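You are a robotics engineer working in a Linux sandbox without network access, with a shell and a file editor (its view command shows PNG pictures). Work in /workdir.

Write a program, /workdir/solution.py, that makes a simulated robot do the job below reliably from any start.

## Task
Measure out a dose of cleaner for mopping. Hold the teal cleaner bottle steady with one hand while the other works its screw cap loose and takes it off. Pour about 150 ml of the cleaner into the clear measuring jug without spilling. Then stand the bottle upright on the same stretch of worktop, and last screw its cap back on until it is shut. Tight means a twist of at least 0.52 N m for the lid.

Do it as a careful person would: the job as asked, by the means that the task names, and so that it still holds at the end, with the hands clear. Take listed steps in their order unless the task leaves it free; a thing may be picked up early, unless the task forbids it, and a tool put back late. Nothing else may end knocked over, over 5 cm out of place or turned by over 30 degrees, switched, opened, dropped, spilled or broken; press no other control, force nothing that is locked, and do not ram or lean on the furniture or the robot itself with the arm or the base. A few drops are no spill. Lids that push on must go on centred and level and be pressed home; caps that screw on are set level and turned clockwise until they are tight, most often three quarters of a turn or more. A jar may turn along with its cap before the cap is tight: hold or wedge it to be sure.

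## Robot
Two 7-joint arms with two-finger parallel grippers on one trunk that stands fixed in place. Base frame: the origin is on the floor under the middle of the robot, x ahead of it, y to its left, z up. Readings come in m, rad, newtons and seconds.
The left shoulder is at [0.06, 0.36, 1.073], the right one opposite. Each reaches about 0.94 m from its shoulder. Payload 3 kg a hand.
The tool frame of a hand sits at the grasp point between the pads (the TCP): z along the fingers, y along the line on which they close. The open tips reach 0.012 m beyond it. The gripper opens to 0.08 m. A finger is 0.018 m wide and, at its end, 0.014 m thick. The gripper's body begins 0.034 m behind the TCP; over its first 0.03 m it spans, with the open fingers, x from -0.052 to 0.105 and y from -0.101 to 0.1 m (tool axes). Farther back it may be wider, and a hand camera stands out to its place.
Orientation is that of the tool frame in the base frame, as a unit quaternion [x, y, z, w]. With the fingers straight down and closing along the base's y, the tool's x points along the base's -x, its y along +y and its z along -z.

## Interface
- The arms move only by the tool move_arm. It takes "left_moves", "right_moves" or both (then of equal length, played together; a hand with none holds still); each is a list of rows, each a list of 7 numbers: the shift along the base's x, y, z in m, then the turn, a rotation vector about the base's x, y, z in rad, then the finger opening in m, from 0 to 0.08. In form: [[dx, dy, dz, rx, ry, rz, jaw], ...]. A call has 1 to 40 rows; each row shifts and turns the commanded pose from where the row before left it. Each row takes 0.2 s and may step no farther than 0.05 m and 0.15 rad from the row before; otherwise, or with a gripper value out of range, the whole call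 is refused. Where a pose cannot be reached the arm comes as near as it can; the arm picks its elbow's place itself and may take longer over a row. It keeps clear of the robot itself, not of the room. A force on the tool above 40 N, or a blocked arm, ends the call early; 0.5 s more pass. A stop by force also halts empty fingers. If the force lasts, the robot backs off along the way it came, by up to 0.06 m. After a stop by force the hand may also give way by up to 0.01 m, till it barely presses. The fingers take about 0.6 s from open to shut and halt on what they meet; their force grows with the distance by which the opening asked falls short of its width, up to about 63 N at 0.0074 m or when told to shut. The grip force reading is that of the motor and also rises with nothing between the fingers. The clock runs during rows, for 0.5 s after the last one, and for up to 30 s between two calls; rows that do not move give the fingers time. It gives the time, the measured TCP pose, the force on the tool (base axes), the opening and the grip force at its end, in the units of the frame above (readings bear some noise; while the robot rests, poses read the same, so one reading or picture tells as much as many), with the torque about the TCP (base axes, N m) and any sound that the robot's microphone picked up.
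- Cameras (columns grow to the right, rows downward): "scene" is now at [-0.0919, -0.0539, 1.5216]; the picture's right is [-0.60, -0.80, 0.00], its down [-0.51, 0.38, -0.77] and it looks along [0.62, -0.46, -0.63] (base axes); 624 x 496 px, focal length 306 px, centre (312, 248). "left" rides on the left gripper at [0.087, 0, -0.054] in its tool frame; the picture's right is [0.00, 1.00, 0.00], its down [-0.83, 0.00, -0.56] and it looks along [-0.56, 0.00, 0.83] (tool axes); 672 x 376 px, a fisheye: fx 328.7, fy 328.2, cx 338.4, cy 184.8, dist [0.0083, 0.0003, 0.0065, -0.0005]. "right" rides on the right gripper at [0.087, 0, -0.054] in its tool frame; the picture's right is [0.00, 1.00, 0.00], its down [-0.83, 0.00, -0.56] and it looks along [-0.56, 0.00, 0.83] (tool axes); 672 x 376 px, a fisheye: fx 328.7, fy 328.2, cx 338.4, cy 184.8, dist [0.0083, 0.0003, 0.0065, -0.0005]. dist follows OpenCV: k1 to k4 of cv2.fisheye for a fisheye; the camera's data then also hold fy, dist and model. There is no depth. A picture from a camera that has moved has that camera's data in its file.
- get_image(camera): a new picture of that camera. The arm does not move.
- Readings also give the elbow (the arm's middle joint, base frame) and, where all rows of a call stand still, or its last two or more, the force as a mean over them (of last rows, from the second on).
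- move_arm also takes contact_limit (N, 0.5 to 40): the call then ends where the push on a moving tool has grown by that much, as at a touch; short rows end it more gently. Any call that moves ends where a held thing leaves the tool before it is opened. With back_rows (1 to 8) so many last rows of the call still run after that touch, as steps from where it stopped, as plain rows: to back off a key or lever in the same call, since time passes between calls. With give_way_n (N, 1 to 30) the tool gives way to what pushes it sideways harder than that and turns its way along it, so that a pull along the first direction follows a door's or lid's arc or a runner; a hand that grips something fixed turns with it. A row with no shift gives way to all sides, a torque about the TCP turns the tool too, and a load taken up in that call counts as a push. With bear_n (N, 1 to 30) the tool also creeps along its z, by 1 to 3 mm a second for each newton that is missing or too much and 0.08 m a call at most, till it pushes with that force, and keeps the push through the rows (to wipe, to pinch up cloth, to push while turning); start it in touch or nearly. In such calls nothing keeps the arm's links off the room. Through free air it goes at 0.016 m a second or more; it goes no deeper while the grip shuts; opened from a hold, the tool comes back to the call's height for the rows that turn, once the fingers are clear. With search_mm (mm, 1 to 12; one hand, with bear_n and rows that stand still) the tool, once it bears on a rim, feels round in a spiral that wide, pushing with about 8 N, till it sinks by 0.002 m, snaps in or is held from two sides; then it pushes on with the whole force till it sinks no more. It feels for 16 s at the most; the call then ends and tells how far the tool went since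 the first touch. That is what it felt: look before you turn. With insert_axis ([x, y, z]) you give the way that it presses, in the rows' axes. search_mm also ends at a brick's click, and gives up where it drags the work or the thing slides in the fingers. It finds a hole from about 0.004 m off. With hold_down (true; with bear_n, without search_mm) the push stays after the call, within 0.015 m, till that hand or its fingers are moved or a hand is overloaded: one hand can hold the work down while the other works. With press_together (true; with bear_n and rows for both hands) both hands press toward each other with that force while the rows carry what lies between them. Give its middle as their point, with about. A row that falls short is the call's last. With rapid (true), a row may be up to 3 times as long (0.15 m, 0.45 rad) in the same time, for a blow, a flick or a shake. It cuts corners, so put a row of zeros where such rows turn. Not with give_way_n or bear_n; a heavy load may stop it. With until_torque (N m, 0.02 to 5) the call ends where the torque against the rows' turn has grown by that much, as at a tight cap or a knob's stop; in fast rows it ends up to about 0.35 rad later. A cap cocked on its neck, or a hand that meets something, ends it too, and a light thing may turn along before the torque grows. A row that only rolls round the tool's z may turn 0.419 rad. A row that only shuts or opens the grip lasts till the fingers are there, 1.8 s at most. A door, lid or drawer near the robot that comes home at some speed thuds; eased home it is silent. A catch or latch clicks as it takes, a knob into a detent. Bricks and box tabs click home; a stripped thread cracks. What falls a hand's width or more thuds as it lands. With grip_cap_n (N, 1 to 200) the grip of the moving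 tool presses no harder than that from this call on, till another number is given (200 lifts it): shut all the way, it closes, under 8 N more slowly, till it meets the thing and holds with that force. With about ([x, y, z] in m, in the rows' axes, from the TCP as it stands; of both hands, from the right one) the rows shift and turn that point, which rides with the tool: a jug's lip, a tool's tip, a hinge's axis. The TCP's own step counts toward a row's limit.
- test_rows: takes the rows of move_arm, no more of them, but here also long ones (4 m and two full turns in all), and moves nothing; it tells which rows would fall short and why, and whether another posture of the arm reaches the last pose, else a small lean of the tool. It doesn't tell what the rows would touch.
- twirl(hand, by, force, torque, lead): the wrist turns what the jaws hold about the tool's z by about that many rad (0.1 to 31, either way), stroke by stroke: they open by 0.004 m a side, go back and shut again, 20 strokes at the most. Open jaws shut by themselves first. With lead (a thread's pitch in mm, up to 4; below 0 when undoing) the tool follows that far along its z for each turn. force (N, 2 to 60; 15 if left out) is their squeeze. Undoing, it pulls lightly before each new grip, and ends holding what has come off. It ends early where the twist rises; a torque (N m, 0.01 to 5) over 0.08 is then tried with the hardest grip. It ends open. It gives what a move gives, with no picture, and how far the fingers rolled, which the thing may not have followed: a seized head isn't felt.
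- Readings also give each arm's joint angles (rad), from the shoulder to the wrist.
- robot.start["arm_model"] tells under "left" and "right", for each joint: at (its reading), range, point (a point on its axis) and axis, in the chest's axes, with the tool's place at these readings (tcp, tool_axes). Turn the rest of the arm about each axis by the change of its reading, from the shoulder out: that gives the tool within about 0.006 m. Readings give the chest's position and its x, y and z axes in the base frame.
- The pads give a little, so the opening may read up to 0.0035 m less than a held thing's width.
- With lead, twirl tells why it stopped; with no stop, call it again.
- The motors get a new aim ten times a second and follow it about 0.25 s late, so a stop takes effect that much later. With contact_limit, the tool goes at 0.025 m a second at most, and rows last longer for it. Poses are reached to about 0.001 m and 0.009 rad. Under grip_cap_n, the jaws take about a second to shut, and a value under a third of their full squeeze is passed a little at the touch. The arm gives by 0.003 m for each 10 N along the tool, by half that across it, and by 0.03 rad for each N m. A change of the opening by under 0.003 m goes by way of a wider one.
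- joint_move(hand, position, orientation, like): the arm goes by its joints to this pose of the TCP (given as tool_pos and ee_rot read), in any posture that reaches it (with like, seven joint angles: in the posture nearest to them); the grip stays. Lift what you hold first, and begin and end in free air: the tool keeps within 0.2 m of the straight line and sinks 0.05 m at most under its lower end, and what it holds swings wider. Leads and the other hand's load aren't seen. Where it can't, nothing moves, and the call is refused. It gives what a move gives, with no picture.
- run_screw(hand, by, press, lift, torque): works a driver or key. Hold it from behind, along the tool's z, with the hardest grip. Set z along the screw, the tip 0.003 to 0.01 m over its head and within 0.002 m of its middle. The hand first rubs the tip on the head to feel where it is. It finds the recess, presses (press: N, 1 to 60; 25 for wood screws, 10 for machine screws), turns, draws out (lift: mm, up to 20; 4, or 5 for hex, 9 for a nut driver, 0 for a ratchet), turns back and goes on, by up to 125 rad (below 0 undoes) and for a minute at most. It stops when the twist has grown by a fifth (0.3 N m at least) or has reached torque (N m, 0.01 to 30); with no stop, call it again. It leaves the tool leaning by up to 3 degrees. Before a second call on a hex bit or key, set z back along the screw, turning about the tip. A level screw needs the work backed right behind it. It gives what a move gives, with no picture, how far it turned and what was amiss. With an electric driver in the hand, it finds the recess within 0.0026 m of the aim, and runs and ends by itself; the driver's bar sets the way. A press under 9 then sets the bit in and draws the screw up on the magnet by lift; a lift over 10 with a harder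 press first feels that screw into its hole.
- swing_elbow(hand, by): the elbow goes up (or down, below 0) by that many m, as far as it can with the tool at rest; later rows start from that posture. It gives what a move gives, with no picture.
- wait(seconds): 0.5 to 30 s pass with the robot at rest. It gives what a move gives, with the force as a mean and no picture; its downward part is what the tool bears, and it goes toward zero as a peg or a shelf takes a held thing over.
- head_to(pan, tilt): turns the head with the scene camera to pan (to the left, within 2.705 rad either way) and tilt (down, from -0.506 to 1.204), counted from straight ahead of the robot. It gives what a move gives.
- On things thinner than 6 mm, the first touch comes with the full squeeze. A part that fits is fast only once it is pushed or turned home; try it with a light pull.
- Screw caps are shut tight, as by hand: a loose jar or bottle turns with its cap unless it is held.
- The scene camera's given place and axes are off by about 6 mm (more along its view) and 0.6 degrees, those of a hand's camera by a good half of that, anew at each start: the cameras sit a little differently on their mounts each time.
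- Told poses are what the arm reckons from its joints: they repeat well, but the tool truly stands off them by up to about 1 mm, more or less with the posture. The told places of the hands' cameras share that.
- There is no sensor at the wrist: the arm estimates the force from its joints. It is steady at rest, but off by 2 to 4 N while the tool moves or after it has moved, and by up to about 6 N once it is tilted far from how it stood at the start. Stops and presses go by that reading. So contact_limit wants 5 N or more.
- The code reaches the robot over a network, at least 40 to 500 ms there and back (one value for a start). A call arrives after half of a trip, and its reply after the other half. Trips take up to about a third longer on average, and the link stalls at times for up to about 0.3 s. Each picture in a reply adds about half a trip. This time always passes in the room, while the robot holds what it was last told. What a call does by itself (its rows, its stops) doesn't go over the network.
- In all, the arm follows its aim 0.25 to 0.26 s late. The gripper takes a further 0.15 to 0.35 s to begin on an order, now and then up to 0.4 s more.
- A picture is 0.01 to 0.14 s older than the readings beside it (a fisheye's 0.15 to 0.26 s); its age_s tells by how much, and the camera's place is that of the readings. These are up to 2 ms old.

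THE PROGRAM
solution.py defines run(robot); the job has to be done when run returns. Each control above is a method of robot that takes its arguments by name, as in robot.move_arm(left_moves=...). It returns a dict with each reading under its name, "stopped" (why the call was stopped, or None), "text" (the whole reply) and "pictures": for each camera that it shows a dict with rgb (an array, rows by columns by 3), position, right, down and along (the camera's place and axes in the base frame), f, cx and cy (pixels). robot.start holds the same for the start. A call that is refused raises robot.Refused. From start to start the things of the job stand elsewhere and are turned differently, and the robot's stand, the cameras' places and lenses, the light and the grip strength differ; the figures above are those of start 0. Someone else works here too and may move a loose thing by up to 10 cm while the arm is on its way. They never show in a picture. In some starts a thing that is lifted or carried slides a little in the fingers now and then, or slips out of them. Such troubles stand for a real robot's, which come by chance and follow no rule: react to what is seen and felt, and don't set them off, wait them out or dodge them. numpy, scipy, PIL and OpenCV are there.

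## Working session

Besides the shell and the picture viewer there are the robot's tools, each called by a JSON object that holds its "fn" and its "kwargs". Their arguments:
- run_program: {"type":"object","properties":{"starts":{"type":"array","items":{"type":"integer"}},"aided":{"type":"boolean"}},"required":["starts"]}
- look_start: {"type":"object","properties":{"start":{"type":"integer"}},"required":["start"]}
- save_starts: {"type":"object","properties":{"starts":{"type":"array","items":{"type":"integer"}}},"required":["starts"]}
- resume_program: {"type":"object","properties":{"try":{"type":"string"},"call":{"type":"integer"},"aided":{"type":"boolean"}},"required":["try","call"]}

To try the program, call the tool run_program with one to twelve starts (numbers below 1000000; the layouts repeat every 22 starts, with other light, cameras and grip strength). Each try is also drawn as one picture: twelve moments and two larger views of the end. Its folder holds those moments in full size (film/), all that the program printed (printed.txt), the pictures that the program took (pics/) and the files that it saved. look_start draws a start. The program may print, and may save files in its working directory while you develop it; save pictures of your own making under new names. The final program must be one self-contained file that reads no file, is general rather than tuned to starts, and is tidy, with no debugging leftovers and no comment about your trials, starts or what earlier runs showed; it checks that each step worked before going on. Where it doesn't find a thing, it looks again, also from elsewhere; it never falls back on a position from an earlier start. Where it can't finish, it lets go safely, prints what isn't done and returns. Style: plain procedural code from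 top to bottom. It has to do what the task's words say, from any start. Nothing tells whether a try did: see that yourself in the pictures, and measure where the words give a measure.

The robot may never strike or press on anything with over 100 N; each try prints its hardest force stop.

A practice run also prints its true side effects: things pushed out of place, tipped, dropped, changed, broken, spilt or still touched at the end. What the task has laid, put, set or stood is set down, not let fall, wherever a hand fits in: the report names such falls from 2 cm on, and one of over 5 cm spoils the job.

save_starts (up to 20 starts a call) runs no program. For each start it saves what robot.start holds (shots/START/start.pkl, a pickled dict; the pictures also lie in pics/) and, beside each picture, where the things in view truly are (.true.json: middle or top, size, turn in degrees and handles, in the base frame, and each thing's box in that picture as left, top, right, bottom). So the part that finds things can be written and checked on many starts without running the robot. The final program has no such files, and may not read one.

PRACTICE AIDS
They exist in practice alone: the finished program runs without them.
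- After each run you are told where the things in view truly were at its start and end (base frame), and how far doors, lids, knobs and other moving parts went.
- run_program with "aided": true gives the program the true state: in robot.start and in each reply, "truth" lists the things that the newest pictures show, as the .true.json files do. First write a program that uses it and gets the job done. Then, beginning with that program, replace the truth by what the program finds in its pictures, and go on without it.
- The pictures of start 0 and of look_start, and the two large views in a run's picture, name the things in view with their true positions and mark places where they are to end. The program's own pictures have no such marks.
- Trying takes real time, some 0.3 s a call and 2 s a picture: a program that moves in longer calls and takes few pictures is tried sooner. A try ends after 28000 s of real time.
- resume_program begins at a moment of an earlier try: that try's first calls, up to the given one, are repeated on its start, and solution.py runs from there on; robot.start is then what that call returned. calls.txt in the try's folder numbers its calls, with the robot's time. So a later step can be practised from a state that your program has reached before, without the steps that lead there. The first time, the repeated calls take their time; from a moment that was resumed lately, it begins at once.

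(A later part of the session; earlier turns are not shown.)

```bash
cd /workdir; cat dev/p_plan.py
```

```text
# ---------------------------------------------------------------- arms and the room

CAMERA = np.array([0.087, 0.0, -0.054])
CAMERA_DIP = 0.597
# Balls that cover a hand: x, y, z in tool axes, and radius.
HAND_BALLS = np.array([(0, 0.045, -0.008, 0.02), (0, -0.045, -0.008, 0.02), (0, 0, -0.004, 0.022),
                       (0, 0.068, -0.068, 0.039), (0, -0.068, -0.068, 0.039), (0, 0, -0.075, 0.042),
                       (0.087, 0, -0.054, 0.022), (0, 0, -0.13, 0.055), (0, 0, -0.2, 0.062)])
RADII = np.r_[HAND_BALLS[:, 3], 0.07, 0.055, 0.07, 0.07, 0.075, 0.075, 0.075, 0.085, 0.08, 0.08, 0.08, 0.08]
JUG_REACH = 0.108       # from the jug's axis to the end of its handle
FREE_DEPTH = 0.275      # behind this, the worktop is taken to be full of other things
CAP_GRIP = 0.241        # height of the TCP on the cap, over the bottle's foot
BODY_GRIP = 0.105       # height of the TCP on the body
BODY_BACK = 0.018       # the short fingers hold the bottle this far from its axis
STAND_OFF = 0.07        # the holding hand comes in from this far
HOVER = 0.045           # the hand for the cap comes down from this far
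NECK = 0.016
MOUTH = 0.248
LIFT = 0.02             # the open bottle is carried this high
# The lip's way into the pour: tilt in degrees, distance short of the jug's axis, height over the worktop.
LIP_WAY = np.array([(0, 0.19, MOUTH + LIFT), (15, 0.155, 0.278), (30, 0.115, 0.284), (45, 0.077, 0.281),
                    (55, 0.048, 0.271), (65, 0.025, 0.25), (75, 0.015, 0.218), (82, 0.016, 0.198),
                    (92, 0.018, 0.187)])


def other(hand):
    return HANDS[hand == "left"]


def wrap(angle, period=2 * np.pi):
    return (angle + period / 2) % period - period / 2


def carried(axes, vector):
    return (axes @ np.asarray(vector)[..., None])[..., 0]


def hand_axes(azimuth, pitch, side):
    """Tool axes for fingers that point along azimuth and pitch; side 1 has the camera above, -1 below."""
    azimuth, pitch, side = (v[..., None] for v in np.broadcast_arrays(azimuth, pitch, side))
    z = level(azimuth[..., 0]) * np.cos(pitch) - UP * np.sin(pitch)
    y = level(azimuth[..., 0] - np.pi / 2) * side
    return np.stack([np.cross(y, z), y, z], -1)


def chain(arm, q):
    """TCP, tool axes, and a point and the axis of each joint, for rows of joint angles."""
    axes, shift = np.tile(np.eye(3), (len(q), 1, 1)), np.tile(arm["chest"], (len(q), 1))
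    points, spins = [], []
    for i, (point, axis) in enumerate(zip(arm["point"], arm["axis"])):
        points.append(axes @ point + shift)
        spins.append(axes @ axis)
        cross = np.cross(np.eye(3), axis / np.linalg.norm(axis))
        angle = (q[:, i] - arm["at"][i])[:, None, None]
        axes = axes @ (np.eye(3) + np.sin(angle) * cross + (1 - np.cos(angle)) * (cross @ cross))
        shift = points[-1] - axes @ point
    return axes @ arm["tcp"] + shift, axes @ arm["tool_axes"].T, np.stack(points, 1), np.stack(spins, 1)


def solve(arm, q, tcp, axes, rounds):
    """Joint angles near q for these poses, eased away from their limits, and the error that is left."""
    low, high = arm["range"].T
    for k in range(rounds + 1):
        at, now, points, spins = chain(arm, q)
        error = np.c_[tcp - at, 0.3 * Rotation.from_matrix(axes @ now.swapaxes(1, 2)).as_rotvec()]
        if k == rounds:
            return q, np.linalg.norm(error, axis=1)
        columns = np.concatenate([np.cross(spins, at[:, None] - points), 0.3 * spins], 2)
        jacobian = columns.swapaxes(1, 2)
        ease = -0.15 * ((2 * q - low - high) / (high - low)) ** 5 * (k < rounds - 2)
        wanted = (error - carried(jacobian, ease))[..., None]
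        step = ease + (columns @ np.linalg.solve(jacobian @ columns + 2e-4 * np.eye(6), wanted))[..., 0]
        q = np.clip(q + step * np.minimum(1, 0.5 / (np.abs(step).max(1, keepdims=True) + 1e-9)), low, high)


def hand_balls(tcp, axes):
    return tcp[..., None, :] + HAND_BALLS[:, :3] @ axes.swapaxes(-1, -2)


def arm_balls(arm, q):
    """Centres of balls that cover the arm, in the order of RADII."""
    tcp, axes, points, spins = chain(arm, q.reshape(-1, 7))
    shoulder, elbow, wrist = points[:, 1], points[:, 3], points[:, 5]
    flank = wrist + 0.075 * arm["axis"][0, 2] * spins[:, 5]
    bulges = [flank, flank - 0.12 * arm["axis"][0, 2] * spins[:, 4], elbow + 0.06 * spins[:, 3],
              elbow - 0.06 * spins[:, 3], shoulder + 0.07 * spins[:, 1], shoulder - 0.07 * spins[:, 1]]
    links = [wrist, (2 * wrist + elbow) / 3, (wrist + 2 * elbow) / 3, elbow, (elbow + shoulder) / 2, shoulder]
    return np.concatenate([hand_balls(tcp, axes), np.stack(bulges + links, 1)], 1).reshape(q.shape[:-1] + (-1, 3))


def on_worktop(room, points):
    """Distance from the worktop's left end, depth behind its front edge and height over it."""
    d = points - room["corner"]
    return d @ level(room["inward"] - np.pi / 2), d @ level(room["inward"]), d[..., 2]


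def free_depth(room, along):
    """How far back the worktop is free: deeper where the jug or the bottle stands."""
    free = FREE_DEPTH
    for thing, more in ((room["jug"], 0.0), (room["bottle"], 0.08)):
        its_along, its_depth, _ = on_worktop(room, thing)
        free = np.maximum(free, its_depth + more - 0.7 * np.maximum(np.abs(along - its_along) - 0.1, 0))
    return free


def clearance(room, balls, bottle=None, other_arm=None):
    """The least room that an arm's balls have from the furniture, the jug, the bottle and the other arm."""
    def beyond(a, b):
        return np.hypot(np.maximum(a, 0), np.maximum(b, 0)) + np.minimum(np.maximum(a, b), 0)

    radii = RADII[:balls.shape[-2]]
    along, depth, height = on_worktop(room, balls)
    gaps = [along + 0.22, 0.58 - depth, beyond(-depth, height), beyond(free_depth(room, along) - depth, height - 0.245)]
    stands = [(room["jug"], JUG_REACH, JUG_HEIGHT)]
    if bottle is not None:
        stands += [(foot, *size) for foot in np.atleast_2d(bottle) for size in ((0.05, 0.17), (0.022, 0.251))]
    for foot, radius, top in stands:
        gaps.append(beyond(np.linalg.norm((balls - foot)[..., :2], axis=-1) - radius, balls[..., 2] - foot[2] - top))
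    if other_arm is not None:
        for centres in other_arm.reshape(-1, len(RADII), 3):
            gaps.append((np.linalg.norm(balls[..., None, :] - centres, axis=-1) - RADII).min(-1) - 0.015)
    return (np.min(gaps, 0) - radii).min(-1)


def cramped(gap):
    """A cost that rises as room runs out; what would touch is ruled out."""
    return np.clip(1 - gap / 0.05, 0, None) ** 2 + 100.0 * (gap < 0)


def strain(arm, q):
    """A cost for joints near their limits, a stretched elbow and a straight wrist."""
    low, high = arm["range"].T
    near = np.c_[np.minimum(q - low, high - q) / 0.6, (q[:, 3] - 0.45) / 0.7, np.abs(q[:, 5]) / 0.6]
    return 2 * (np.clip(1 - near, 0, None) ** 2).sum(1)


def best_ways(arm, room, tcps, axes, costs, bottle=None, other_arm=None, start=None):
    """Ranks ways (rows of poses) by how well the arm follows them: a list of (cost, index, joint angles).

    Without start, each way is tried from several postures.
    """
    shoulder = arm["chest"] + arm["point"][1]
    wrists = tcps - 0.207 * axes[..., 2]
    rough = costs + cramped(clearance(room, hand_balls(tcps, axes), bottle, other_arm).min(1))
    rough += 100.0 * (np.linalg.norm(wrists - shoulder, axis=-1).max(1) > 0.805)
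    index = np.argsort(rough)[:min(400, np.sum(rough < 100))]
    if not len(index):
        return []
    if start is None:
        seeds = np.array([(0, 0.3, 0, 1.7, j5, 1.2, j7) for j5 in (-1.5, 1.5) for j7 in (-2.3, 0.7)])
        index, q = np.repeat(index, len(seeds)), np.tile(seeds, (len(index), 1))
        aim = wrists[index, 0] - shoulder
        q[:, 0] = np.arctan2(aim[:, 1], aim[:, 0]) * arm["axis"][0, 2]
    else:
        q = np.tile(start, (len(index), 1))
    joints, worst = np.zeros((len(q), 0, 7)), np.zeros(len(q))
    for k in range(tcps.shape[1]):
        last = q
        q, error = solve(arm, q, tcps[index, k], axes[index, k], 7 if k else 30)
        balls = arm_balls(arm, q)
        fellow = (np.linalg.norm(balls - shoulder * [1, -1, 1], axis=-1) - RADII).min(1) - 0.145
        cost = strain(arm, q) + cramped(np.minimum(clearance(room, balls, bottle, other_arm), fellow))
        keep = (error < 0.003) & (cost < 100) & ((np.abs(q - last).max(1) < 1.2) | (k == 0))
        joints = np.concatenate([joints, q[:, None]], 1)[keep]
        index, q, worst = index[keep], q[keep], np.maximum(worst, cost)[keep]
        if not len(index):
            return []
    total = worst + costs[index]
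    return [(total[i], index[i], joints[i]) for i in np.argsort(total)]


# ---------------------------------------------------------------- planning the job

def hold_pose(foot, azimuth):
    """TCP and tool axes that hold the upright bottle from its narrow side."""
    axes = hand_axes(azimuth, 0.0, 1)
    return foot + BODY_GRIP * UP - BODY_BACK * axes[..., 2], axes


def pour_pose(jug, heading, tilt):
    """The bottle's foot, and its turn from upright, when tilted (degrees) along heading over the jug."""
    short, height = (np.interp(tilt, LIP_WAY[:, 0], LIP_WAY[:, k]) for k in (1, 2))
    tip = turn(np.radians(tilt) * level(heading + np.pi / 2))
    lip = jug - short * level(heading) + height * UP
    return lip - carried(tip, MOUTH * UP + NECK * level(heading)), tip


def carry_way(room, spot, azimuth, heading, roll, count=6):
    """Feet and azimuths of the upright bottle from over its spot to where the pour begins, well clear of the jug."""
    centre = room["jug"] + LIFT * UP
    begin, end = spot - room["jug"], pour_pose(room["jug"], heading, 0)[0] - centre
    least = np.minimum(np.linalg.norm(begin, axis=-1, keepdims=True), 0.195)
    swing = wrap(heading + roll * np.pi / 2 - azimuth)
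    line = [(begin + share * (end - begin), azimuth + share * swing) for share in np.linspace(0, 1, count)]
    return [(centre + foot * np.maximum(least / np.linalg.norm(foot, axis=-1, keepdims=True), 1), turned)
            for foot, turned in line]


def pour_way(room, spot, azimuth, heading, roll):
    """Poses of the holding hand from the bottle's spot into the pour."""
    poses = [hold_pose(*stand) for stand in carry_way(room, spot, azimuth, heading, roll)]
    grip, upright = hold_pose(np.zeros(3), heading + roll * np.pi / 2)
    for tilt in (25, 50, 70, 90):
        foot, tip = pour_pose(room["jug"], heading, tilt)
        poses.append((foot + carried(tip, grip), tip @ upright))
    return poses


def stacked(poses):
    return np.stack([p[0] for p in poses], -2), np.stack([p[1] for p in poses], -3)


def from_shoulder(arm, points):
    """Azimuth of these points as seen from the arm's shoulder."""
    aim = points - arm["chest"] - arm["point"][1]
    return np.arctan2(aim[..., 1], aim[..., 0])


def cap_ways(arm, room, spots, other_arm=None):
    """Ways down onto the cap of a bottle at these spots, with the wrist in the middle of its range."""
    axes = hand_axes(from_shoulder(arm, spots) + np.pi / 4 * arm["axis"][0, 2], np.pi / 2, -1)
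    poses = [(spots + (CAP_GRIP + over) * UP, axes) for over in (HOVER, 0.0)]
    return best_ways(arm, room, *stacked(poses), np.zeros(len(spots)), other_arm=other_arm)


def passing(a, b, point):
    """How near the lines from a to b come to a point."""
    way, to = b - a, point - a
    share = np.clip(np.sum(way * to, -1) / (np.sum(way * way, -1) + 1e-9), 0, 1)
    return np.linalg.norm(to - share[..., None] * way, axis=-1)


def watch_ways(arm, room, plan, pouring):
    """Poses from which this hand's camera sees jug and lip past the pouring arm, whose balls are given."""
    heading = plan["heading"]
    feet = np.array([foot for foot, _ in carry_way(room, plan["spot"], 0.0, heading, plan["roll"], 16)])
    around, dip, far, aside = grid(np.radians(np.arange(0, 360, 8)), [0.35, 0.45, 0.55, 0.65, 0.8], [0.29, 0.33, 0.38],
                                   [-0.55, 0.55]).T
    eye = room["jug"] + 0.09 * UP + far[:, None] * (np.sin(dip)[:, None] * UP - np.cos(dip)[:, None] * level(around))
    axes = hand_axes(around, dip + CAMERA_DIP, -1)
    axes = turn(aside[:, None] * carried(axes, (-np.cos(CAMERA_DIP), 0, -np.sin(CAMERA_DIP)))) @ axes
    tcp = eye - carried(axes, CAMERA)
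    leaning = [pour_pose(room["jug"], heading, tilt) for tilt in (15, 30, 45, 60, 75)]
    body = np.vstack([foot + np.linspace(0.02, 0.22, 6)[:, None] * tip[:, 2] for foot, tip in leaning])
    blockers, sizes = np.vstack([pouring[-2], pouring[-1], body[-6:-1]]), np.r_[RADII, RADII, [0.045] * 5]
    sight = (passing(eye[:, None], room["jug"] + 0.02 * UP, blockers) - sizes).min(1)
    swept = np.vstack([body, *[feet + height * UP for height in (0.1, 0.16, 0.22)]])
    apart = (np.linalg.norm(hand_balls(tcp, axes)[:, :, None] - swept, axis=-1).min(2) - HAND_BALLS[:, 3]).min(1) - 0.065
    along, depth, _ = on_worktop(room, tcp)
    costs = (cramped(sight - 0.04) + cramped(apart) + 0.5 * np.abs(np.cos(around - heading)) + 12 * (dip - 0.45) ** 2
             + 5 * (far - 0.29) + 0.3 * ((along > 0.72) | (depth < 0.04)))
    return best_ways(arm, room, tcp[:, None], axes[:, None], costs, feet, pouring)


def least_costs(ways):
    """For each index among these ranked ways, its least cost and its joint angles."""
    return {index: (cost, q) for cost, index, q in ways[::-1]}


def holding_plans(arms, room, holder, spots, held):
    """For each heading from which this hand can pour, its best ways to get there from one of the spots."""
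    headings, rolls = grid(room["inward"] + np.radians(np.arange(-150, 151, 10)), [-1, 1]).T
    ends = pour_pose(room["jug"], headings, 0)[0]
    along, depth, _ = on_worktop(room, ends)
    exposed = 2.0 * ((depth < 0.045) | (along > 0.72)) + 100.0 * (depth > free_depth(room, along) - 0.05)
    tipping = pour_way(room, ends - LIFT * UP, headings, headings, rolls)[-5:]
    pouring = least_costs(best_ways(arms[holder], room, *stacked(tipping), exposed))
    capping = {0: (0.0, None)} if held else least_costs(cap_ways(arms[other(holder)], room, spots))
    if not pouring or not capping:
        return []
    choices = grid(sorted(capping), sorted(pouring), [0] if held else [-0.8, -0.4, 0, 0.4, 0.8])
    place, way = choices[:, :2].astype(int).T
    spot, end, heading, roll = spots[place], ends[way], headings[way], rolls[way]
    azimuth = np.full(len(spot), held[1]) if held else heading + roll * np.pi / 2 - choices[:, 2]
    costs = (np.array([capping[i][0] + pouring[k][0] for i, k in zip(place, way)])
             + 100.0 * (passing(spot, end, room["jug"]) < 0.1) + 0.1 * np.abs(wrap(heading + roll * np.pi / 2 - azimuth))
             + 0.3 * np.linalg.norm(spot - room["bottle"], axis=1) + 2.0 * np.linalg.norm(end - spot, axis=1))
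    tcp, axes = hold_pose(spot, azimuth)
    poses = [(tcp - STAND_OFF * axes[..., 2], axes), (tcp, axes)] + pour_way(room, spot, azimuth, heading, roll)
    ways = least_costs(best_ways(arms[holder], room, *stacked(poses[2:] if held else poses), costs, start=held and held[0]))
    ranked = sorted(ways, key=lambda i: ways[i][0])
    return [dict(cost=ways[i][0], joints=ways[i][1], holder=holder, capper=other(holder), spot=spot[i],
                 azimuth=azimuth[i], heading=heading[i], roll=roll[i])
            for k in pouring for i in [i for i in ranked if way[i] == k][:4]]


def plan_job(arms, room, holders=HANDS, held=None):
    """Ranks plans: the hand that holds, the spot where the bottle is opened and shut, and the way to pour.

    With held (joint angles and azimuth) the bottle is in the hand already and keeps its spot.
    """
    bottle, jug = room["bottle"], room["jug"]
    places = grid(np.arange(0.09, 0.69, 0.03), [0.08, 0.12, 0.16])
    spots = room["corner"] + places[:, :1] * level(room["inward"] - np.pi / 2) + places[:, 1:] * level(room["inward"])
    spots = spots[(passing(bottle, spots, jug) > min(0.165, np.linalg.norm(bottle - jug) - 0.003))
                  & (np.linalg.norm(spots - jug, axis=1) > 0.18)]
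    plans = [plan for holder in holders for plan in holding_plans(arms, room, holder, bottle[None] if held else spots, held)]
    whole = []
    for plan in sorted(plans, key=lambda plan: plan["cost"]):
        if len(whole) >= 4 and plan["cost"] > min(p["cost"] for p in whole) - 0.3:
            break
        arm, balls = arms[plan["capper"]], arm_balls(arms[plan["holder"]], plan["joints"])
        capping = [(0.0, 0, [None])] if held else cap_ways(arm, room, plan["spot"][None], balls[:2])
        watching = capping and watch_ways(arm, room, plan, balls)
        if watching:
            cost = plan["cost"] + 0.5 * capping[0][0] + 0.5 * watching[0][0]
            whole.append(dict(plan, cost=cost, over_cap=capping[0][2][0], watch=watching[0][2][0]))
    return sorted(whole, key=lambda plan: plan["cost"])


def plan_fetch(arms, room, foot, yaw, plan):
    """The hand and the way that take the bottle by its cap to the planned spot and, if they can, turn it."""
    needed = wrap(plan["azimuth"] - yaw, np.pi)
    options = []
    for hand, arm in arms.items():
        aside, pitch, by = grid(np.radians(np.arange(-180, 180, 20)), np.radians([90, 70, 50, 30]),
                                [needed, needed - np.copysign(np.pi, needed), 0.0]).T
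        azimuth = from_shoulder(arm, foot) + aside
        poses = [(foot + share * (plan["spot"] - foot) + CAP_GRIP * UP + 0 * by[:, None],
                  hand_axes(azimuth + max(0, 1.25 * share - 0.25) * by, pitch, -1)) for share in np.linspace(0, 1, 6)]
        ends = [(tcp - HOVER * axes[..., 2], axes) for tcp, axes in (poses[0], poses[-1])]
        tcps, axes = stacked(ends[:1] + poses + ends[1:])
        unturned = np.abs(wrap(by - needed, np.pi)) > 0.1
        costs = 0.1 * np.abs(by) + 0.6 * (np.pi / 2 - pitch) + 2.0 * unturned + 0.05 * np.abs(aside)
        costs += 100.0 * (unturned & (np.linalg.norm(plan["spot"] - foot) < 0.03))
        for cost, i, joints in best_ways(arm, room, tcps, axes, costs)[:1]:
            options.append(dict(cost=cost, hand=hand, joints=joints, tcps=tcps[i], axes=axes[i]))
    return min(options, key=lambda option: option["cost"], default=None)


def parking(arm, room, q, bottle, other_arm):
    """Joint angles, near q, with the hand high up and out of the way of the other arm's balls."""
    azimuth, far, high = grid(np.radians(np.arange(-90, 91, 15)), [0.3, 0.38, 0.46], [0.27, 0.36]).T
    tcp = arm["chest"] + arm["point"][1] + far[:, None] * level(azimuth) + high[:, None] * UP
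    costs = np.linalg.norm(tcp - chain(arm, q[None])[0], axis=1)
    ways = best_ways(arm, room, tcp[:, None], hand_axes(azimuth, np.pi / 2, -1)[:, None], costs, bottle, other_arm)
    return ways[0][2][0] if ways else None


def route(arm, room, start, goal, bottle, other_arm, seed=0):
    """Corners of a free way through joint space from start to goal, or None."""
    def gaps(q):
        balls = arm_balls(arm, q)
        hand = balls[..., :len(HAND_BALLS), :]
        own = np.minimum(np.linalg.norm((hand - balls[..., -1:, :])[..., :2], axis=-1) - 0.17, hand[..., 0] - 0.1)
        return np.minimum(clearance(room, balls, bottle, other_arm), np.minimum(own, hand[..., 2] - room["corner"][2]).min(-1))

    random = np.random.default_rng(seed)
    share = np.linspace(0, 1, 9)[1:, None]
    ends = gaps(np.array([start, goal]))
    ramp = np.minimum(np.minimum(ends[0] + np.linspace(0, 0.2, 24), ends[1] + np.linspace(0.2, 0, 24)), 0.025)
    best = start + np.array([[1 / 3], [2 / 3]]) * (goal - start)
    if not seed and (gaps(np.linspace(start, goal, 25)[1:]) > ramp - 0.003).all():
        return [start, goal]
    for count, spread in [(700, 0.6)] + [(150, spread) for spread in (0.4, 0.3, 0.25, 0.2, 0.15, 0.15, 0.1, 0.1)]:
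        noise = 0.7 * random.normal(size=(count, 1, 7)) + 0.7 * random.normal(size=(count, 2, 7))
        vias = np.clip(best + noise * np.linspace(0, spread, count)[:, None, None], *(arm["range"] + [0.1, -0.1]).T)
        corners = np.concatenate([np.tile(start, (count, 1, 1)), vias, np.tile(goal, (count, 1, 1))], 1)
        legs = np.diff(corners, axis=1)
        gap = gaps((corners[:, :-1, None] + share * legs[:, :, None]).reshape(count, 24, 7))
        lack = np.maximum(ramp - gap, 0).max(1)
        costs = np.linalg.norm(legs, axis=-1).sum(1) + 4 * (np.clip(1 - gap / 0.06, 0, None) ** 2).mean(1)
        costs += lack * 15 / spread
        best, short = vias[costs.argmin()], lack[costs.argmin()]
    return [start, *best, goal] if short < 0.012 else None
```

```bash
cd /workdir; cat dev/harness.py; cat dev/lib.py; cat dev/x11.py; cat dev/j3.py; ls runs | tail -30
```

```text
# ================= development harness
import pickle, sys, traceback, base64, zlib
import builtins
TRACE = []
def print(*a, **k): TRACE.append(' '.join(str(x) for x in a))
np.set_printoptions(precision=4, suppress=True, linewidth=200)
def note(*a):
    print('   ', *[np.round(x, 4) if isinstance(x, (float, np.floating, np.ndarray)) else {k: np.round(v, 2).tolist() if not isinstance(v, str) else v for k, v in x.items()} if isinstance(x, dict) else x for x in a])
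class Proxy:
    def __init__(s, robot):
        s.r = robot; s.start = robot.start; s.Refused = robot.Refused; s.n = 0; s.log = []; s.calls = []; s.last = robot.start; s.job = None
    seen = {}
    def news(s, r):
        tr = {t['name']: t for t in r.get('truth') or []}; o = ''
        for n in ('cleaner bottle', 'lid', 'measuring jug'):
            if n in tr:
                c = np.array(tr[n]['centre']) - (0.0183 * level(np.radians(tr[n]['yaw'])) if n[0] == 'm' else 0)
                x = ' |%s %s y%d t%d' % (n[0], np.round(c, 3), tr[n]['yaw'], tr[n]['tilt'])
                if s.seen.get(n) != x: o += x
                s.seen[n] = x
        return o
    def __getattr__(s, name):
        f = getattr(s.r, name)
        def g(**k):
            who = '<'.join(x.name for x in traceback.extract_stack()[-2:-7:-1] if x.name not in ('send', '<listcomp>', 'run', 'g', 'move', 'look', 'attempt', '<genexpr>', '<module>', '_run_code', '_run_module_code', 'run_path'))
            s.n += 1
            try: r = f(**k)
            except s.Refused as e:
                print('#%d REFUSED' % s.n, name, who, str(e)[:300]); raise
            if name == 'test_rows': print('#%d test' % s.n, r['text'][:300]); return r
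            if name == 'get_image':
                cam = k['camera']; p = r['pictures'][cam]
                tr = {t['name']: t for t in r.get('truth') or []}
                j = s.job
                s.log.append(dict(n=s.n, cam=cam, who=who, pic={a: b for a, b in p.items() if a != 'rgb'}, png=cv2.imencode('.png', p['rgb'])[1], truth=tr,
                                  read={a: b for a, b in s.last.items() if a not in ('pictures', 'arm_model', 'truth')},
                                  mounts=j.mounts, cap_in=j.cap_in, room=dict(getattr(j, 'room', {})), yaw=getattr(j, 'yaw', None)))
                o = s.news(r)
                print('#%d pic' % s.n, cam, who, o)
                return r
            s.last = r; s.calls.append(dict(n=s.n, name=name, who=who, args=k, **{a: b for a, b in r.items() if a not in ('pictures',)}))
            h = k.get('hand') or ('left' if 'left_moves' in k else 'right' if 'right_moves' in k else None)
            if name == 'joint_move' and not r['stopped']:
                o = s.news(r); d = np.abs(np.array(r[h + '_joint angles']) - k['like']).max()
                if o or d > 0.15: print('#%d jm' % s.n, h, who, 'posture off %.2f' % d, o)
            else:
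                print('#%d' % s.n, name, who, 't%.1f' % r['t'], *([h[0], r[h + '_tool_pos'], 'F', r[h + '_wrist_force'], 'Tz', r[h + '_torque'][2], 'g', r[h + '_finger_gap']] if h else []),
                      *[(x, str(r[x])[:130]) for x in r if not x.startswith(('left', 'right', 'chest', 'head', 'stopped ')) and x not in ('text', 't', 'truth', 'pictures') and r[x] is not None], s.news(r))
            return r
        return g
real_run, real_begin, real_attempt = run, begin, attempt
def begin(robot):
    if RESUME:
        job = SimpleNamespace(**pickle.loads(zlib.decompress(base64.b64decode(RESUME)))); job.robot = robot; job.now = robot.start; robot.n = job.n
        if 't' not in job.now: robot.job = job; send(job, 'wait', seconds=0.5)
    else: job = real_begin(robot)
    robot.job = job
    return job
def attempt(job, *steps):
    for step in steps:
        if not real_attempt(job, step): return False
        job.n = job.robot.n
        print('=== done', step.__name__, 'at call', job.n)
        pickle.dump({k: v for k, v in vars(job).items() if k not in ('robot', 'now')}, open('state_%s.pkl' % step.__name__, 'wb'))
    return True
def run(robot):
    p = Proxy(robot)
    TRACE.clear()
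    try:
        if DEV_STEPS is None: real_run(p)
        else: attempt(begin(p), *DEV_STEPS)
    except Exception:
        print('CRASH', traceback.format_exc()[-900:])
    pickle.dump(p.log, open('log.pkl', 'wb')); pickle.dump(p.calls, open('calls.pkl', 'wb'))
    open('trace.txt', 'w').write('\n'.join(TRACE) + '\n')
    builtins.print('ml', [round(float(l.split()[2])) for l in TRACE if l.strip().startswith('POUR')], '|', *[l[-300:] for l in TRACE if l.startswith(('Could', 'Not', 'CRASH'))])
import sys,time,pickle,glob; sys.path.insert(0,'.')
exec(''.join(open('/workdir/dev/'+f).read() for f in('p_see.py','p_plan.py','p_job.py')).replace('    return best[3]\n','    pic["dbg"] = best[:3], best[3]; return best[3]\n'))
from PIL import Image
np.set_printoptions(precision=4,suppress=True,linewidth=200)
def logs(run):
    L=pickle.load(open(glob.glob(f'/workdir/runs/{run}*/log.pkl')[0],'rb')); out={}
    for e in L:
        p=develop(dict(e['pic'],rgb=cv2.imdecode(e['png'],1))); c=e['cam']
        if c in HANDS:
            tcp=np.array(e['read'][c+'_tool_pos']); R=Rotation.from_quat(e['read'][c+'_ee_rot']).as_matrix()
            p['position']=p['position']+R@e['mounts'][c]; p['tool']=tcp,R
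            if e['cap_in']==c: p['cap']=tcp,R
        p['e']=e; out[e['n']]=p
    return out
def tr(p,name):
    t=p['e']['truth'][name]; c=np.array([*t['centre'][:2],0.91])
    return (c-0.0183*level(np.radians(t['yaw'])) if name[0]=='m' else c),np.radians(t['yaw'])
def show(p,pts=(),box=None,sc=3,mask=None):
    im=p['rgb'].copy()
    if mask is not None: im[mask>0]=im[mask>0]*0.5+np.array([120,0,0])
    x0,y0,x1,y1=box or (0,0,im.shape[1],im.shape[0])
    im=cv2.resize(im[y0:y1,x0:x1],None,fx=sc,fy=sc,interpolation=cv2.INTER_CUBIC)
    for P,col in zip(pts,[(255,0,0),(0,200,0),(255,255,0),(255,0,255),(0,255,255)]*9):
        for u in (project(p,P) if P.shape[-1]==3 else P).reshape(-1,2):
            cv2.circle(im,(int(((u[0]-x0+.5)*sc-.5)*16),int(((u[1]-y0+.5)*sc-.5)*16)),16,col,-1,cv2.LINE_AA,4)
    return im
def save(ims,cols=9):
    h=max(i.shape[0] for i in ims); w=max(i.shape[1] for i in ims)
    ims=[np.pad(i,((0,h-i.shape[0]),(0,w-i.shape[1]),(0,0))) for i in ims]; cols=min(cols,len(ims))
    ims+= [0*ims[0]]*(-len(ims)%cols)
    Image.fromarray(np.vstack([np.hstack(ims[k:k+cols]) for k in range(0,len(ims),cols)])).save('/workdir/m0.png')
def near_edge(p):
    """independent depth: bright line / step at the near edge of the surface, over the front edge of the floor"""
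    f,d=p['dbg']; e=p['position']-f; ring=level(np.arctan2(e[1],e[0])+np.linspace(-0.7,0.7,60))
    hs=np.arange(-0.004,d+0.006,0.0001)
    pts=f+(LIQUID_RADIUS+FLARE*hs[:,None,None])*ring+hs[:,None,None]*UP
    prof=np.nanmean(sample(p,p['colour'].mean(-1),pts),1); g=np.gradient(prof)
    h0=hs[np.argmin(np.where(hs<0.004,g,9))]; w=(np.abs(hs-d)<0.005)&(hs>0.004)
    if not w.any(): return 0,0
    h1=hs[np.argmax(np.where(w,g,-9))]; h2=hs[np.argmax(np.where(w&(hs<h1+0.002),prof,-9))]
    V=lambda h:round(1e6*np.pi*h*(LIQUID_RADIUS+FLARE*h/2)**2)
    return V(h1-h0),V(h2-h0)
def rep(job, tag):
    c, h = job.plan['capper'], job.plan['holder']; r = job.now
    tr = {t['name']: t for t in r.get('truth') or []}
    builtins.print(tag, r[c+'_tool_pos'], 'F', r[c+'_wrist_force'], 'Tz', r[c+'_torque'][2], 'g', r[c+'_finger_gap'], [(tr[n]['centre'], (tr[n]['yaw']-tr['cleaner bottle']['yaw'])%360, tr[n]['tilt']) for n in ('lid',) if n in tr and 'cleaner bottle' in tr], str(r['stopped'])[:70], r.get('fingers rolled'), r.get('heard') or '')
def hooked(job):
    c = job.plan['capper']
    set_jaw(job, c, 0.046); a = pose(job, c)[0]
    set_jaw(job, c, 0.06); d = np.linalg.norm(pose(job, c)[0] - a)
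    job.msg += ' %.1f' % (1000 * d); return d > 0.0007
def roll(job, by, **k):
    c = job.plan['capper']; tcp, axes = pose(job, c)
    return move(job, c, [(tcp, axes @ turn([0, 0, by]))], **k)

def free(job):
    c = job.plan['capper']; job.msg = 'hook tests:'
    for by in (0.5, -0.5, 0.5, -0.5, 0.5, None):
        if not hooked(job) or by is None: break
        set_jaw(job, c, 0.042); roll(job, by)
    builtins.print('     ', job.msg)

def exp(job):
    c = job.plan['capper']; h = job.plan['holder']
    free(job)
    for k, tq in enumerate([0.6, 0.75, 0.9, 0.6, 0.75, 0.9, 0.6, 0.75, 0.9, None]):
        want = job.cap_joints[6] - joints(job, c)[6]
        sign = np.sign(chain(job.arms[c], joints(job, c)[None])[3][0, 6] @ pose(job, c)[1][:, 2])
        for _ in range(2): roll(job, sign * want / 2, spin=0.3)
        set_jaw(job, c, 0.0, grip_cap_n=45)
        t0 = job.now[c + '_torque'][2]; ts = []
        for _ in range(4):
            roll(job, -0.03, spin=0.015); ts.append(round(job.now[c + '_torque'][2] - t0, 2))
        builtins.print('   undo', ts, 'holder gap', job.now[h + '_finger_gap'])
        if tq is None: break
        roll(job, -0.9, spin=0.2)
        free(job)
        set_jaw(job, c, 0.0, grip_cap_n=20)
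        set_jaw(job, c, 0.0, grip_cap_n=200)
        send(job, 'twirl', hand=c, by=6.0, force=20, lead=4.0, torque=tq); job.jaws[c] = job.now[c + '_finger_gap']
        rep(job, 'asked %.2f' % tq)
        free(job)
exec(open('/workdir/dev/lib.py').read())
rng=np.random.default_rng(0); R=[]
for run in sorted(sum([glob.glob(f'runs/{r}*/log.pkl') for r in sys.argv[1:]],[])):
    name=run.split('/')[1]; L=logs(name); first=None; o=name; ml=0
    for n,p in L.items():
        w=p['e']['who']
        if w.startswith(('prepare_pour','carry_to_jug','pour<')) and p['e']['cam']!='scene':
            first=p['e']['room']['jug'] if first is None else first
            near,wide=(first+grid(*[np.arange(-far,far+0.001,0.005)]*2,[0]) for far in (0.01,0.12))
            here=find_jug([p],near,ml)[1]; j,best,rival=find_jug([p],wide,ml)
            fake=[find_jug([p],near+rng.uniform(0.035,0.1)*level(rng.uniform(0,6.3)),ml)[1] for _ in range(6)]
            if w[1]=="o": ml=find_liquid(p,first)
            o+=' %s%d/%d/%d'%(w[1],100*here,100*best,100*max(fake))+('!' if np.linalg.norm(j-first)>0.02 else '')+('(%d)'%(1000*np.linalg.norm(j-first)) if ml>100 else '')
    print(o,flush=True)
024_start126
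024_start99
025_start106
026_start108
026_start201
026_start202
026_start203
026_start204
026_start205
026_start206
026_start207
026_start208
026_start209
026_start210
026_start211
027_start209
028_start209
029_start209
030_start207
030_start212
030_start213
030_start214
030_start215
030_start216
030_start217
030_start218
030_start219
030_start220
030_start221
030_start222
```

```bash
cd /workdir; cut -c1-260 runs/030_start221/trace.txt | sed -n 1,400p | grep -n "" | sed -n '60,200p'
```

```text
60:    jug [ 0.6886 -0.21    0.9095] 0.1186 0.239 0.1515
61:Could not measure out: the jug is not to be seen.
62:#56 move_arm carry<stand_bottle t156.9 r [0.5826, 0.1328, 1.0341] F [-2.8, -1.2, -6.9] Tz 0.43 g 0.0592 
63:#57 pic right held_pose<slid_badly<stand_bottle 
64:    slid [ 0.0003  0.0007 -0.0011]
65:#58 move_arm carry<stand_bottle t159.3 r [0.5879, 0.1455, 1.0345] F [-3.4, -1.8, -7.5] Tz 0.41 g 0.0592  |c [0.606 0.138 1.055] y159 t0 |l [0.777 0.061 1.189] y-22 t32
66:#59 pic right held_pose<slid_badly<stand_bottle  |c [0.607 0.138 1.055] y159 t0
67:    slid [ 0.0005  0.0013 -0.0005]
68:#60 move_arm shift<set_down<stand_bottle t165.2 r [0.5884, 0.1454, 1.0139] F [-2.6, -1.1, 0.1] Tz 0.36 g 0.0592 ('stopped', "stopped in row 22 (right hand): the force on the tool changed by as much as was asked; the commanded pose now lies on the row's li")  |
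69:#61 move_arm set_jaw<stand_bottle t166.9 r [0.5885, 0.1454, 1.0142] F [-3.5, -1.5, 2.7] Tz 0.42 g 0.08 
70:#62 wait grip_anew<stand_bottle t168.6 
71:#63 move_arm shift<grip_anew<stand_bottle t170.3 r [0.5229, 0.1703, 1.0137] F [-2.0, -0.8, 3.1] Tz 0.39 g 0.08 
72:#64 pic right check_bottle<grip_anew<stand_bottle 
73:    bottle [0.6064 0.1347 0.9095] 151.2684 0.0037
74:#65 move_arm grip_body<grip_anew<stand_bottle t171.8 r [0.5247, 0.1695, 1.0145] F [-2.4, -0.3, 1.1] Tz 0.26 g 0.08 
75:#66 move_arm grip_body<grip_anew<stand_bottle t175.5 r [0.5896, 0.1455, 1.0146] F [-3.0, -1.9, 3.5] Tz 0.54 g 0.08 
76:#67 move_arm set_jaw<grip<grip_body<grip_anew t177.3 r [0.5894, 0.1452, 1.0147] F [-2.4, -1.5, 3.5] Tz 0.35 g 0.0594 
77:#68 pic right held_pose<grip_body<grip_anew<stand_bottle 
78:=== done stand_bottle at call 68
79:#69 jm left travel<bring_cap<screw_cap_on posture off 0.01  |l [0.734 0.052 1.252] y8 t26
80:#70 jm left travel<bring_cap<screw_cap_on posture off 0.01  |l [0.684 0.055 1.318] y41 t24
81:#71 jm left travel<bring_cap<screw_cap_on posture off 0.06  |l [0.634 0.047 1.331] y79 t20
82:#72 jm left travel<bring_cap<screw_cap_on posture off 0.12  |l [0.626 0.089 1.263] y115 t10
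83:#73 jm left travel<bring_cap<screw_cap_on posture off 0.02  |l [0.608 0.138 1.202] y150 t1
84:#74 move_arm set_cap<screw_cap_on t188.8 l [0.6066, 0.1384, 1.2072] F [1.0, -1.1, -0.4] Tz 0.04 g 0.0384  |c [0.607 0.139 1.034] y159 t0 |l [0.607 0.138 1.204] y150 t0
85:#75 pic left look_at_neck<set_cap<screw_cap_on  |c [0.607 0.138 1.034] y159 t0
86:    neck [0.6063 0.1396 0.9095] (np.float64(0.8690476190476191), array([0.001 , 0.0009, 0.0036, 0.0098]))
87:#76 move_arm set_cap<screw_cap_on t190.8 l [0.607, 0.138, 1.1736] F [0.2, -0.7, 0.3] Tz 0.17 g 0.0384  |l [0.607 0.138 1.17 ] y150 t0
88:#77 move_arm set_cap<screw_cap_on t195.5 l [0.6071, 0.1384, 1.1567] F [0.8, -0.3, 0.6] Tz 0.17 g 0.0384  |l [0.607 0.138 1.153] y150 t0
89:#78 move_arm set_jaw<screw_cap_on t196.8 l [0.6071, 0.1385, 1.1567] F [0.5, -0.6, 0.2] Tz 0.17 g 0.0381 
90:#79 twirl screw_cap_on t225.7 l [0.6065, 0.138, 1.1535] F [-0.7, 0.1, 0.1] Tz 0.16 g 0.0587 ('stopped', 'the twist at the wrist rose to the torque asked for') ('fingers rolled', '4.957') ('strokes', '4')  |c [0.607 0.139 1.034] y159 t0 |l [0.607 0.139 1.15 ] y
91:=== done screw_cap_on at call 79
92:#80 move_arm set_jaw<let_go_of_cap t226.8 l [0.6065, 0.138, 1.1535] F [-0.8, 0.1, 0.1] Tz 0.15 g 0.0496 
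93:#81 move_arm set_jaw<let_go_of_cap t228.1 l [0.6065, 0.138, 1.1535] F [-0.7, 0.0, 0.4] Tz 0.17 g 0.0638 
94:#82 move_arm set_jaw<let_go_of_cap t229.4 l [0.6065, 0.138, 1.1535] F [-0.8, 0.1, 0.5] Tz 0.16 g 0.0796 
95:#83 move_arm draw_back<let_go_of_cap t233.1 l [0.6061, 0.1382, 1.2236] F [-0.6, 0.4, -0.8] Tz 0.0 g 0.0796 
96:=== done let_go_of_cap at call 83
97:#84 move_arm set_jaw<let_go_of_bottle t234.4 r [0.5893, 0.1453, 1.0146] F [-3.1, -1.5, 2.0] Tz 0.33 g 0.08 
98:#85 move_arm draw_back<let_go_of_bottle t238.9 r [0.5059, 0.1784, 1.0148] F [-3.0, -1.6, 1.9] Tz 0.48 g 0.08 
99:#86 pic left check_bottle<let_go_of_bottle 
100:#87 pic right check_bottle<let_go_of_bottle 
101:    bottle [0.6071 0.1384 0.9095] 160.0446 0.0014
102:=== done let_go_of_bottle at call 87
103:    {'cost': 2.19, 'holder': 'right', 'capper': 'left', 'spot': [0.61, 0.14, 0.91], 'azimuth': -0.39, 'heading': -1.56, 'roll': 1.0}
104:#89 jm left travel<take_hold posture off 0.20 
105:#94 pic left check_bottle<take_hold 
106:#95 pic right check_bottle<take_hold 
107:    bottle [0.6069 0.1386 0.9095] 159.2886 0.0003
108:#96 move_arm grip_body<take_hold t259.1 r [0.5246, 0.1694, 1.0138] F [-1.5, -1.8, 2.2] Tz 0.47 g 0.08 
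109:#97 move_arm grip_body<take_hold t263.0 r [0.5913, 0.1453, 1.0152] F [-2.7, -1.1, 2.8] Tz 0.44 g 0.08 
110:#98 move_arm set_jaw<grip<grip_body<take_hold t264.8 r [0.5912, 0.1451, 1.0154] F [-2.5, -0.4, 1.8] Tz 0.38 g 0.0597 
111:#99 pic right held_pose<grip_body<take_hold 
112:=== done take_hold at call 99
113:#100 move_arm take_cap_off t267.6 l [0.6068, 0.139, 1.1955] F [0.4, -0.5, -0.5] Tz 0.01 g 0.0796 
114:#101 pic left take_cap_off 
115:#102 move_arm take_cap_off t271.3 l [0.607, 0.1378, 1.1959] F [0.2, -0.4, -1.7] Tz 0.15 g 0.0796 
116:#103 pic left take_cap_off 
117:    top [0.6061 0.1391 0.9106]
118:#104 move_arm take_cap_off t273.8 l [0.6061, 0.1395, 1.1965] F [-0.4, -0.7, -0.4] Tz 0.01 g 0.0796 
119:#105 move_arm take_cap_off t276.5 l [0.606, 0.1394, 1.1508] F [-1.7, -1.4, -0.7] Tz -0.03 g 0.0796 
120:#106 move_arm set_jaw<unscrew<take_cap_off t277.4 l [0.606, 0.1393, 1.151] F [-1.5, -1.0, -0.4] Tz 0.0 g 0.0796 
121:#107 twirl unscrew<take_cap_off t318.5 l [0.6072, 0.1408, 1.161] F [0.3, -1.5, -0.2] Tz 0.03 g 0.0389 ('stopped', 'it has come off its thread and is still held') ('fingers rolled', '-8.727') ('strokes', '4')  |c [0.607 0.14  1.034] y161 t0 |l [0.607 0.139 1.15
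122:#108 move_arm set_jaw<grip<unscrew<take_cap_off t319.9 l [0.6072, 0.1408, 1.161] F [0.2, -1.4, -0.3] Tz 0.01 g 0.0389 
123:#109 move_arm shift<unscrew<take_cap_off t322.6 l [0.607, 0.1413, 1.2064] F [0.5, -0.5, -0.5] Tz -0.03 g 0.0387  |l [0.607 0.14  1.203] y-162 t1
124:#110 pic left look_at_neck<unscrew<take_cap_off 
125:    neck [0.6059 0.1411 0.9095] (np.float64(0.9265536723163842), array([0.0022, 0.0009, 0.0037, 0.0231]))
126:=== done take_cap_off at call 110
127:    {'cost': 1.98, 'holder': 'right', 'capper': 'left', 'spot': [0.61, 0.14, 0.91], 'azimuth': -0.35, 'heading': -1.56, 'roll': 1.0}
128:#111 jm left travel<bring_cap<prepare_pour<measure_out posture off 0.07  |l [0.629 0.095 1.271] y165 t11
129:#112 jm left travel<bring_cap<prepare_pour<measure_out posture off 0.01  |l [0.638 0.058 1.347] y132 t22
130:#113 jm left travel<bring_cap<prepare_pour<measure_out posture off 0.04  |l [0.659 0.042 1.344] y102 t25
131:#114 jm left travel<bring_cap<prepare_pour<measure_out posture off 0.01  |l [0.681 0.03  1.343] y74 t29
132:#115 jm left travel<bring_cap<prepare_pour<measure_out posture off 0.02  |l [0.733 0.042 1.266] y46 t29
133:#116 jm left travel<bring_cap<prepare_pour<measure_out posture off 0.01  |l [0.777 0.062 1.188] y20 t32
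134:#117 pic left prepare_pour<measure_out  |l [0.778 0.062 1.189] y20 t32
135:    jug [ 0.5923 -0.099   0.9095] 0.5074 0.5074 0.0071
136:#118 test every row is in reach
137:#119 move_arm carry<carry_to_jug<measure_out t339.6 r [0.5837, 0.1331, 1.0344] F [-2.8, -1.1, -7.4] Tz 0.4 g 0.0595  |c [0.601 0.129 1.053] y168 t1 |l [0.778 0.062 1.188] y20 t32
138:#120 pic right held_pose<slid_badly<carry_to_jug<measure_out 
139:    slid [0.0007 0.0006 0.0089]
140:#121 pic left carry_to_jug<measure_out 
141:    jug [ 0.5929 -0.1044  0.9095] 0.6145 0.6128 0.0124
142:#122 move_arm carry<carry_to_jug<measure_out t342.6 r [0.5736, 0.1141, 1.0343] F [-3.7, -1.0, -5.9] Tz 0.26 g 0.0595  |c [0.592 0.114 1.053] y-179 t1
143:#123 pic right held_pose<slid_badly<carry_to_jug<measure_out 
144:    slid [ 0.0007 -0.0001  0.0193]
145:#124 pic left carry_to_jug<measure_out 
146:    jug [ 0.5929 -0.1044  0.9095] 0.6164 0.6149 0.0124
147:#125 move_arm carry<carry_to_jug<measure_out t348.8 r [0.5727, 0.0821, 1.1114] F [-2.1, -1.1, -7.0] Tz 0.33 g 0.0595  |c [0.591 0.066 1.122] y-179 t55
148:#126 pic right held_pose<slid_badly<carry_to_jug<measure_out 
149:    slid [ 0.0003  0.0016 -0.0126]
150:#127 pic left carry_to_jug<measure_out  |c [0.59  0.066 1.122] y-179 t55
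151:    jug [ 0.593  -0.1043  0.9095] 0.6381 0.6354 0.0123
152:#128 move_arm splash<pour<measure_out t356.2 r [0.5746, 0.0823, 1.1125] F [-3.5, -2.3, -6.6] Tz 0.41 g 0.0595  |c [0.593 0.067 1.123] y-179 t55
153:#129 pic left pour<measure_out 
154:    jug [ 0.5936 -0.1037  0.9095] 0.6228 0.6206 0.0117
155:    POUR 70 0.0
156:#130 pic right held_pose<slid_badly<pour<measure_out 
157:    slid [ 0.0004  0.0015 -0.0088]
158:#131 move_arm splash<pour<measure_out t363.9 r [0.5734, 0.0822, 1.1113] F [-2.0, -1.5, -7.3] Tz 0.36 g 0.0595  |c [0.591 0.066 1.122] y-179 t55
159:#132 pic left pour<measure_out 
160:    jug [ 0.5929 -0.1044  0.9095] 0.631 0.628 0.0124
161:    POUR 72.5 0.0
162:#133 pic right held_pose<slid_badly<pour<measure_out 
163:    slid [ 0.0006  0.0018 -0.0123]
164:#134 move_arm splash<pour<measure_out t371.7 r [0.575, 0.0816, 1.1117] F [-2.4, -1.7, -7.2] Tz 0.32 g 0.0588  |c [0.598 0.067 1.122] y-179 t55
165:#135 pic left pour<measure_out 
166:    jug [ 0.5943 -0.103   0.9095] 0.6235 0.6279 0.011
167:    POUR 75.0 0.0
168:#136 pic right held_pose<slid_badly<pour<measure_out 
169:    slid [-0.0002  0.0062  0.0091]
170:#137 move_arm splash<pour<measure_out t379.3 r [0.5667, 0.0827, 1.1121] F [-3.7, -1.2, -7.2] Tz 0.22 g 0.0588  |c [0.589 0.068 1.122] y-179 t55 |l [0.778 0.062 1.188] y21 t32
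171:#138 pic left pour<measure_out 
172:    jug [ 0.5943 -0.103   0.9095] 0.6203 0.6309 0.011
173:    POUR 77.5 3.8386
174:#139 pic right held_pose<slid_badly<pour<measure_out 
175:    slid [-0.0001  0.006   0.0127]
176:#140 move_arm splash<pour<measure_out t385.7 r [0.5663, 0.0738, 1.1138] F [-2.8, -1.4, -6.2] Tz 0.32 g 0.0588 ('stopped', 'stopped in row 24 (left hand): the held thing left the tool; the commanded pose is now the measured one') ('heard', 'thud, thud')  |c [0.
177:#141 move_arm splash<pour<measure_out t386.9 r [0.5662, 0.0812, 1.1117] F [-3.4, -1.7, -6.1] Tz 0.24 g 0.0588  |c [0.589 0.067 1.122] y-179 t55 |l [ 0.69  -0.215  0.924] y-112 t175
178:#142 pic left pour<measure_out  |c [0.589 0.066 1.122] y-179 t55
179:    jug [ 0.5916 -0.1083  0.9095] 0.4537 0.5479 0.0164
180:#143 pic scene jug_moved<pour<measure_out 
181:    jug [ 0.6936 -0.1977  0.9095] 0.0543 0.3148 0.1455
182:    POUR 80.0 4.359
183:#144 pic right held_pose<slid_badly<pour<measure_out 
184:    slid [-0.0001  0.0063  0.0162]
185:#145 move_arm carry<stand_bottle<measure_out t393.9 r [0.5739, 0.1147, 1.0356] F [-2.9, -1.0, -6.2] Tz 0.23 g 0.0583  |c [0.6   0.115 1.051] y180 t4
186:#146 pic right held_pose<slid_badly<stand_bottle<measure_out 
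187:    slid [-0.0012  0.008   0.071 ]
188:#147 move_arm carry<stand_bottle<measure_out t397.6 r [0.5896, 0.1442, 1.039] F [-2.1, -2.5, -6.1] Tz 0.55 g 0.0583  |c [0.614 0.135 1.054] y160 t4
189:#148 pic right held_pose<slid_badly<stand_bottle<measure_out  |c [0.615 0.135 1.055] y160 t4
190:    slid [-0.0011  0.0081  0.0689]
191:#149 move_arm shift<set_down<stand_bottle t402.9 r [0.5894, 0.145, 1.0198] F [-2.9, -1.4, -2.7] Tz 0.46 g 0.0583 ('stopped', "stopped in row 21 (right hand): the force on the tool changed by as much as was asked; the commanded pose now lies on the row's li")  
192:#150 move_arm set_jaw<stand_bottle<measure_out t404.7 r [0.5895, 0.145, 1.0201] F [-3.4, -1.7, 1.7] Tz 0.46 g 0.08  |c [0.609 0.137 1.034] y160 t0
193:#151 wait grip_anew<stand_bottle<measure_out t406.4 
194:#152 move_arm shift<grip_anew<stand_bottle t408.0 r [0.5233, 0.1684, 1.0184] F [-2.3, -1.6, 2.5] Tz 0.46 g 0.08 
195:#153 pic right check_bottle<grip_anew<stand_bottle<measure_out 
196:    bottle [0.6084 0.1348 0.9095] 153.6643 0.0039
197:#154 move_arm grip_body<grip_anew<stand_bottle t409.5 r [0.5249, 0.1689, 1.0153] F [-3.1, -0.9, 2.4] Tz 0.37 g 0.08 
198:#155 move_arm grip_body<grip_anew<stand_bottle t413.4 r [0.59, 0.1442, 1.0136] F [-2.7, -1.8, 1.6] Tz 0.49 g 0.08 
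199:#156 move_arm set_jaw<grip<grip_body<grip_anew t415.5 r [0.5904, 0.1439, 1.0142] F [-3.1, -0.5, 2.4] Tz 0.27 g 0.0592 
200:#157 pic right held_pose<grip_body<grip_anew<stand_bottle 
```

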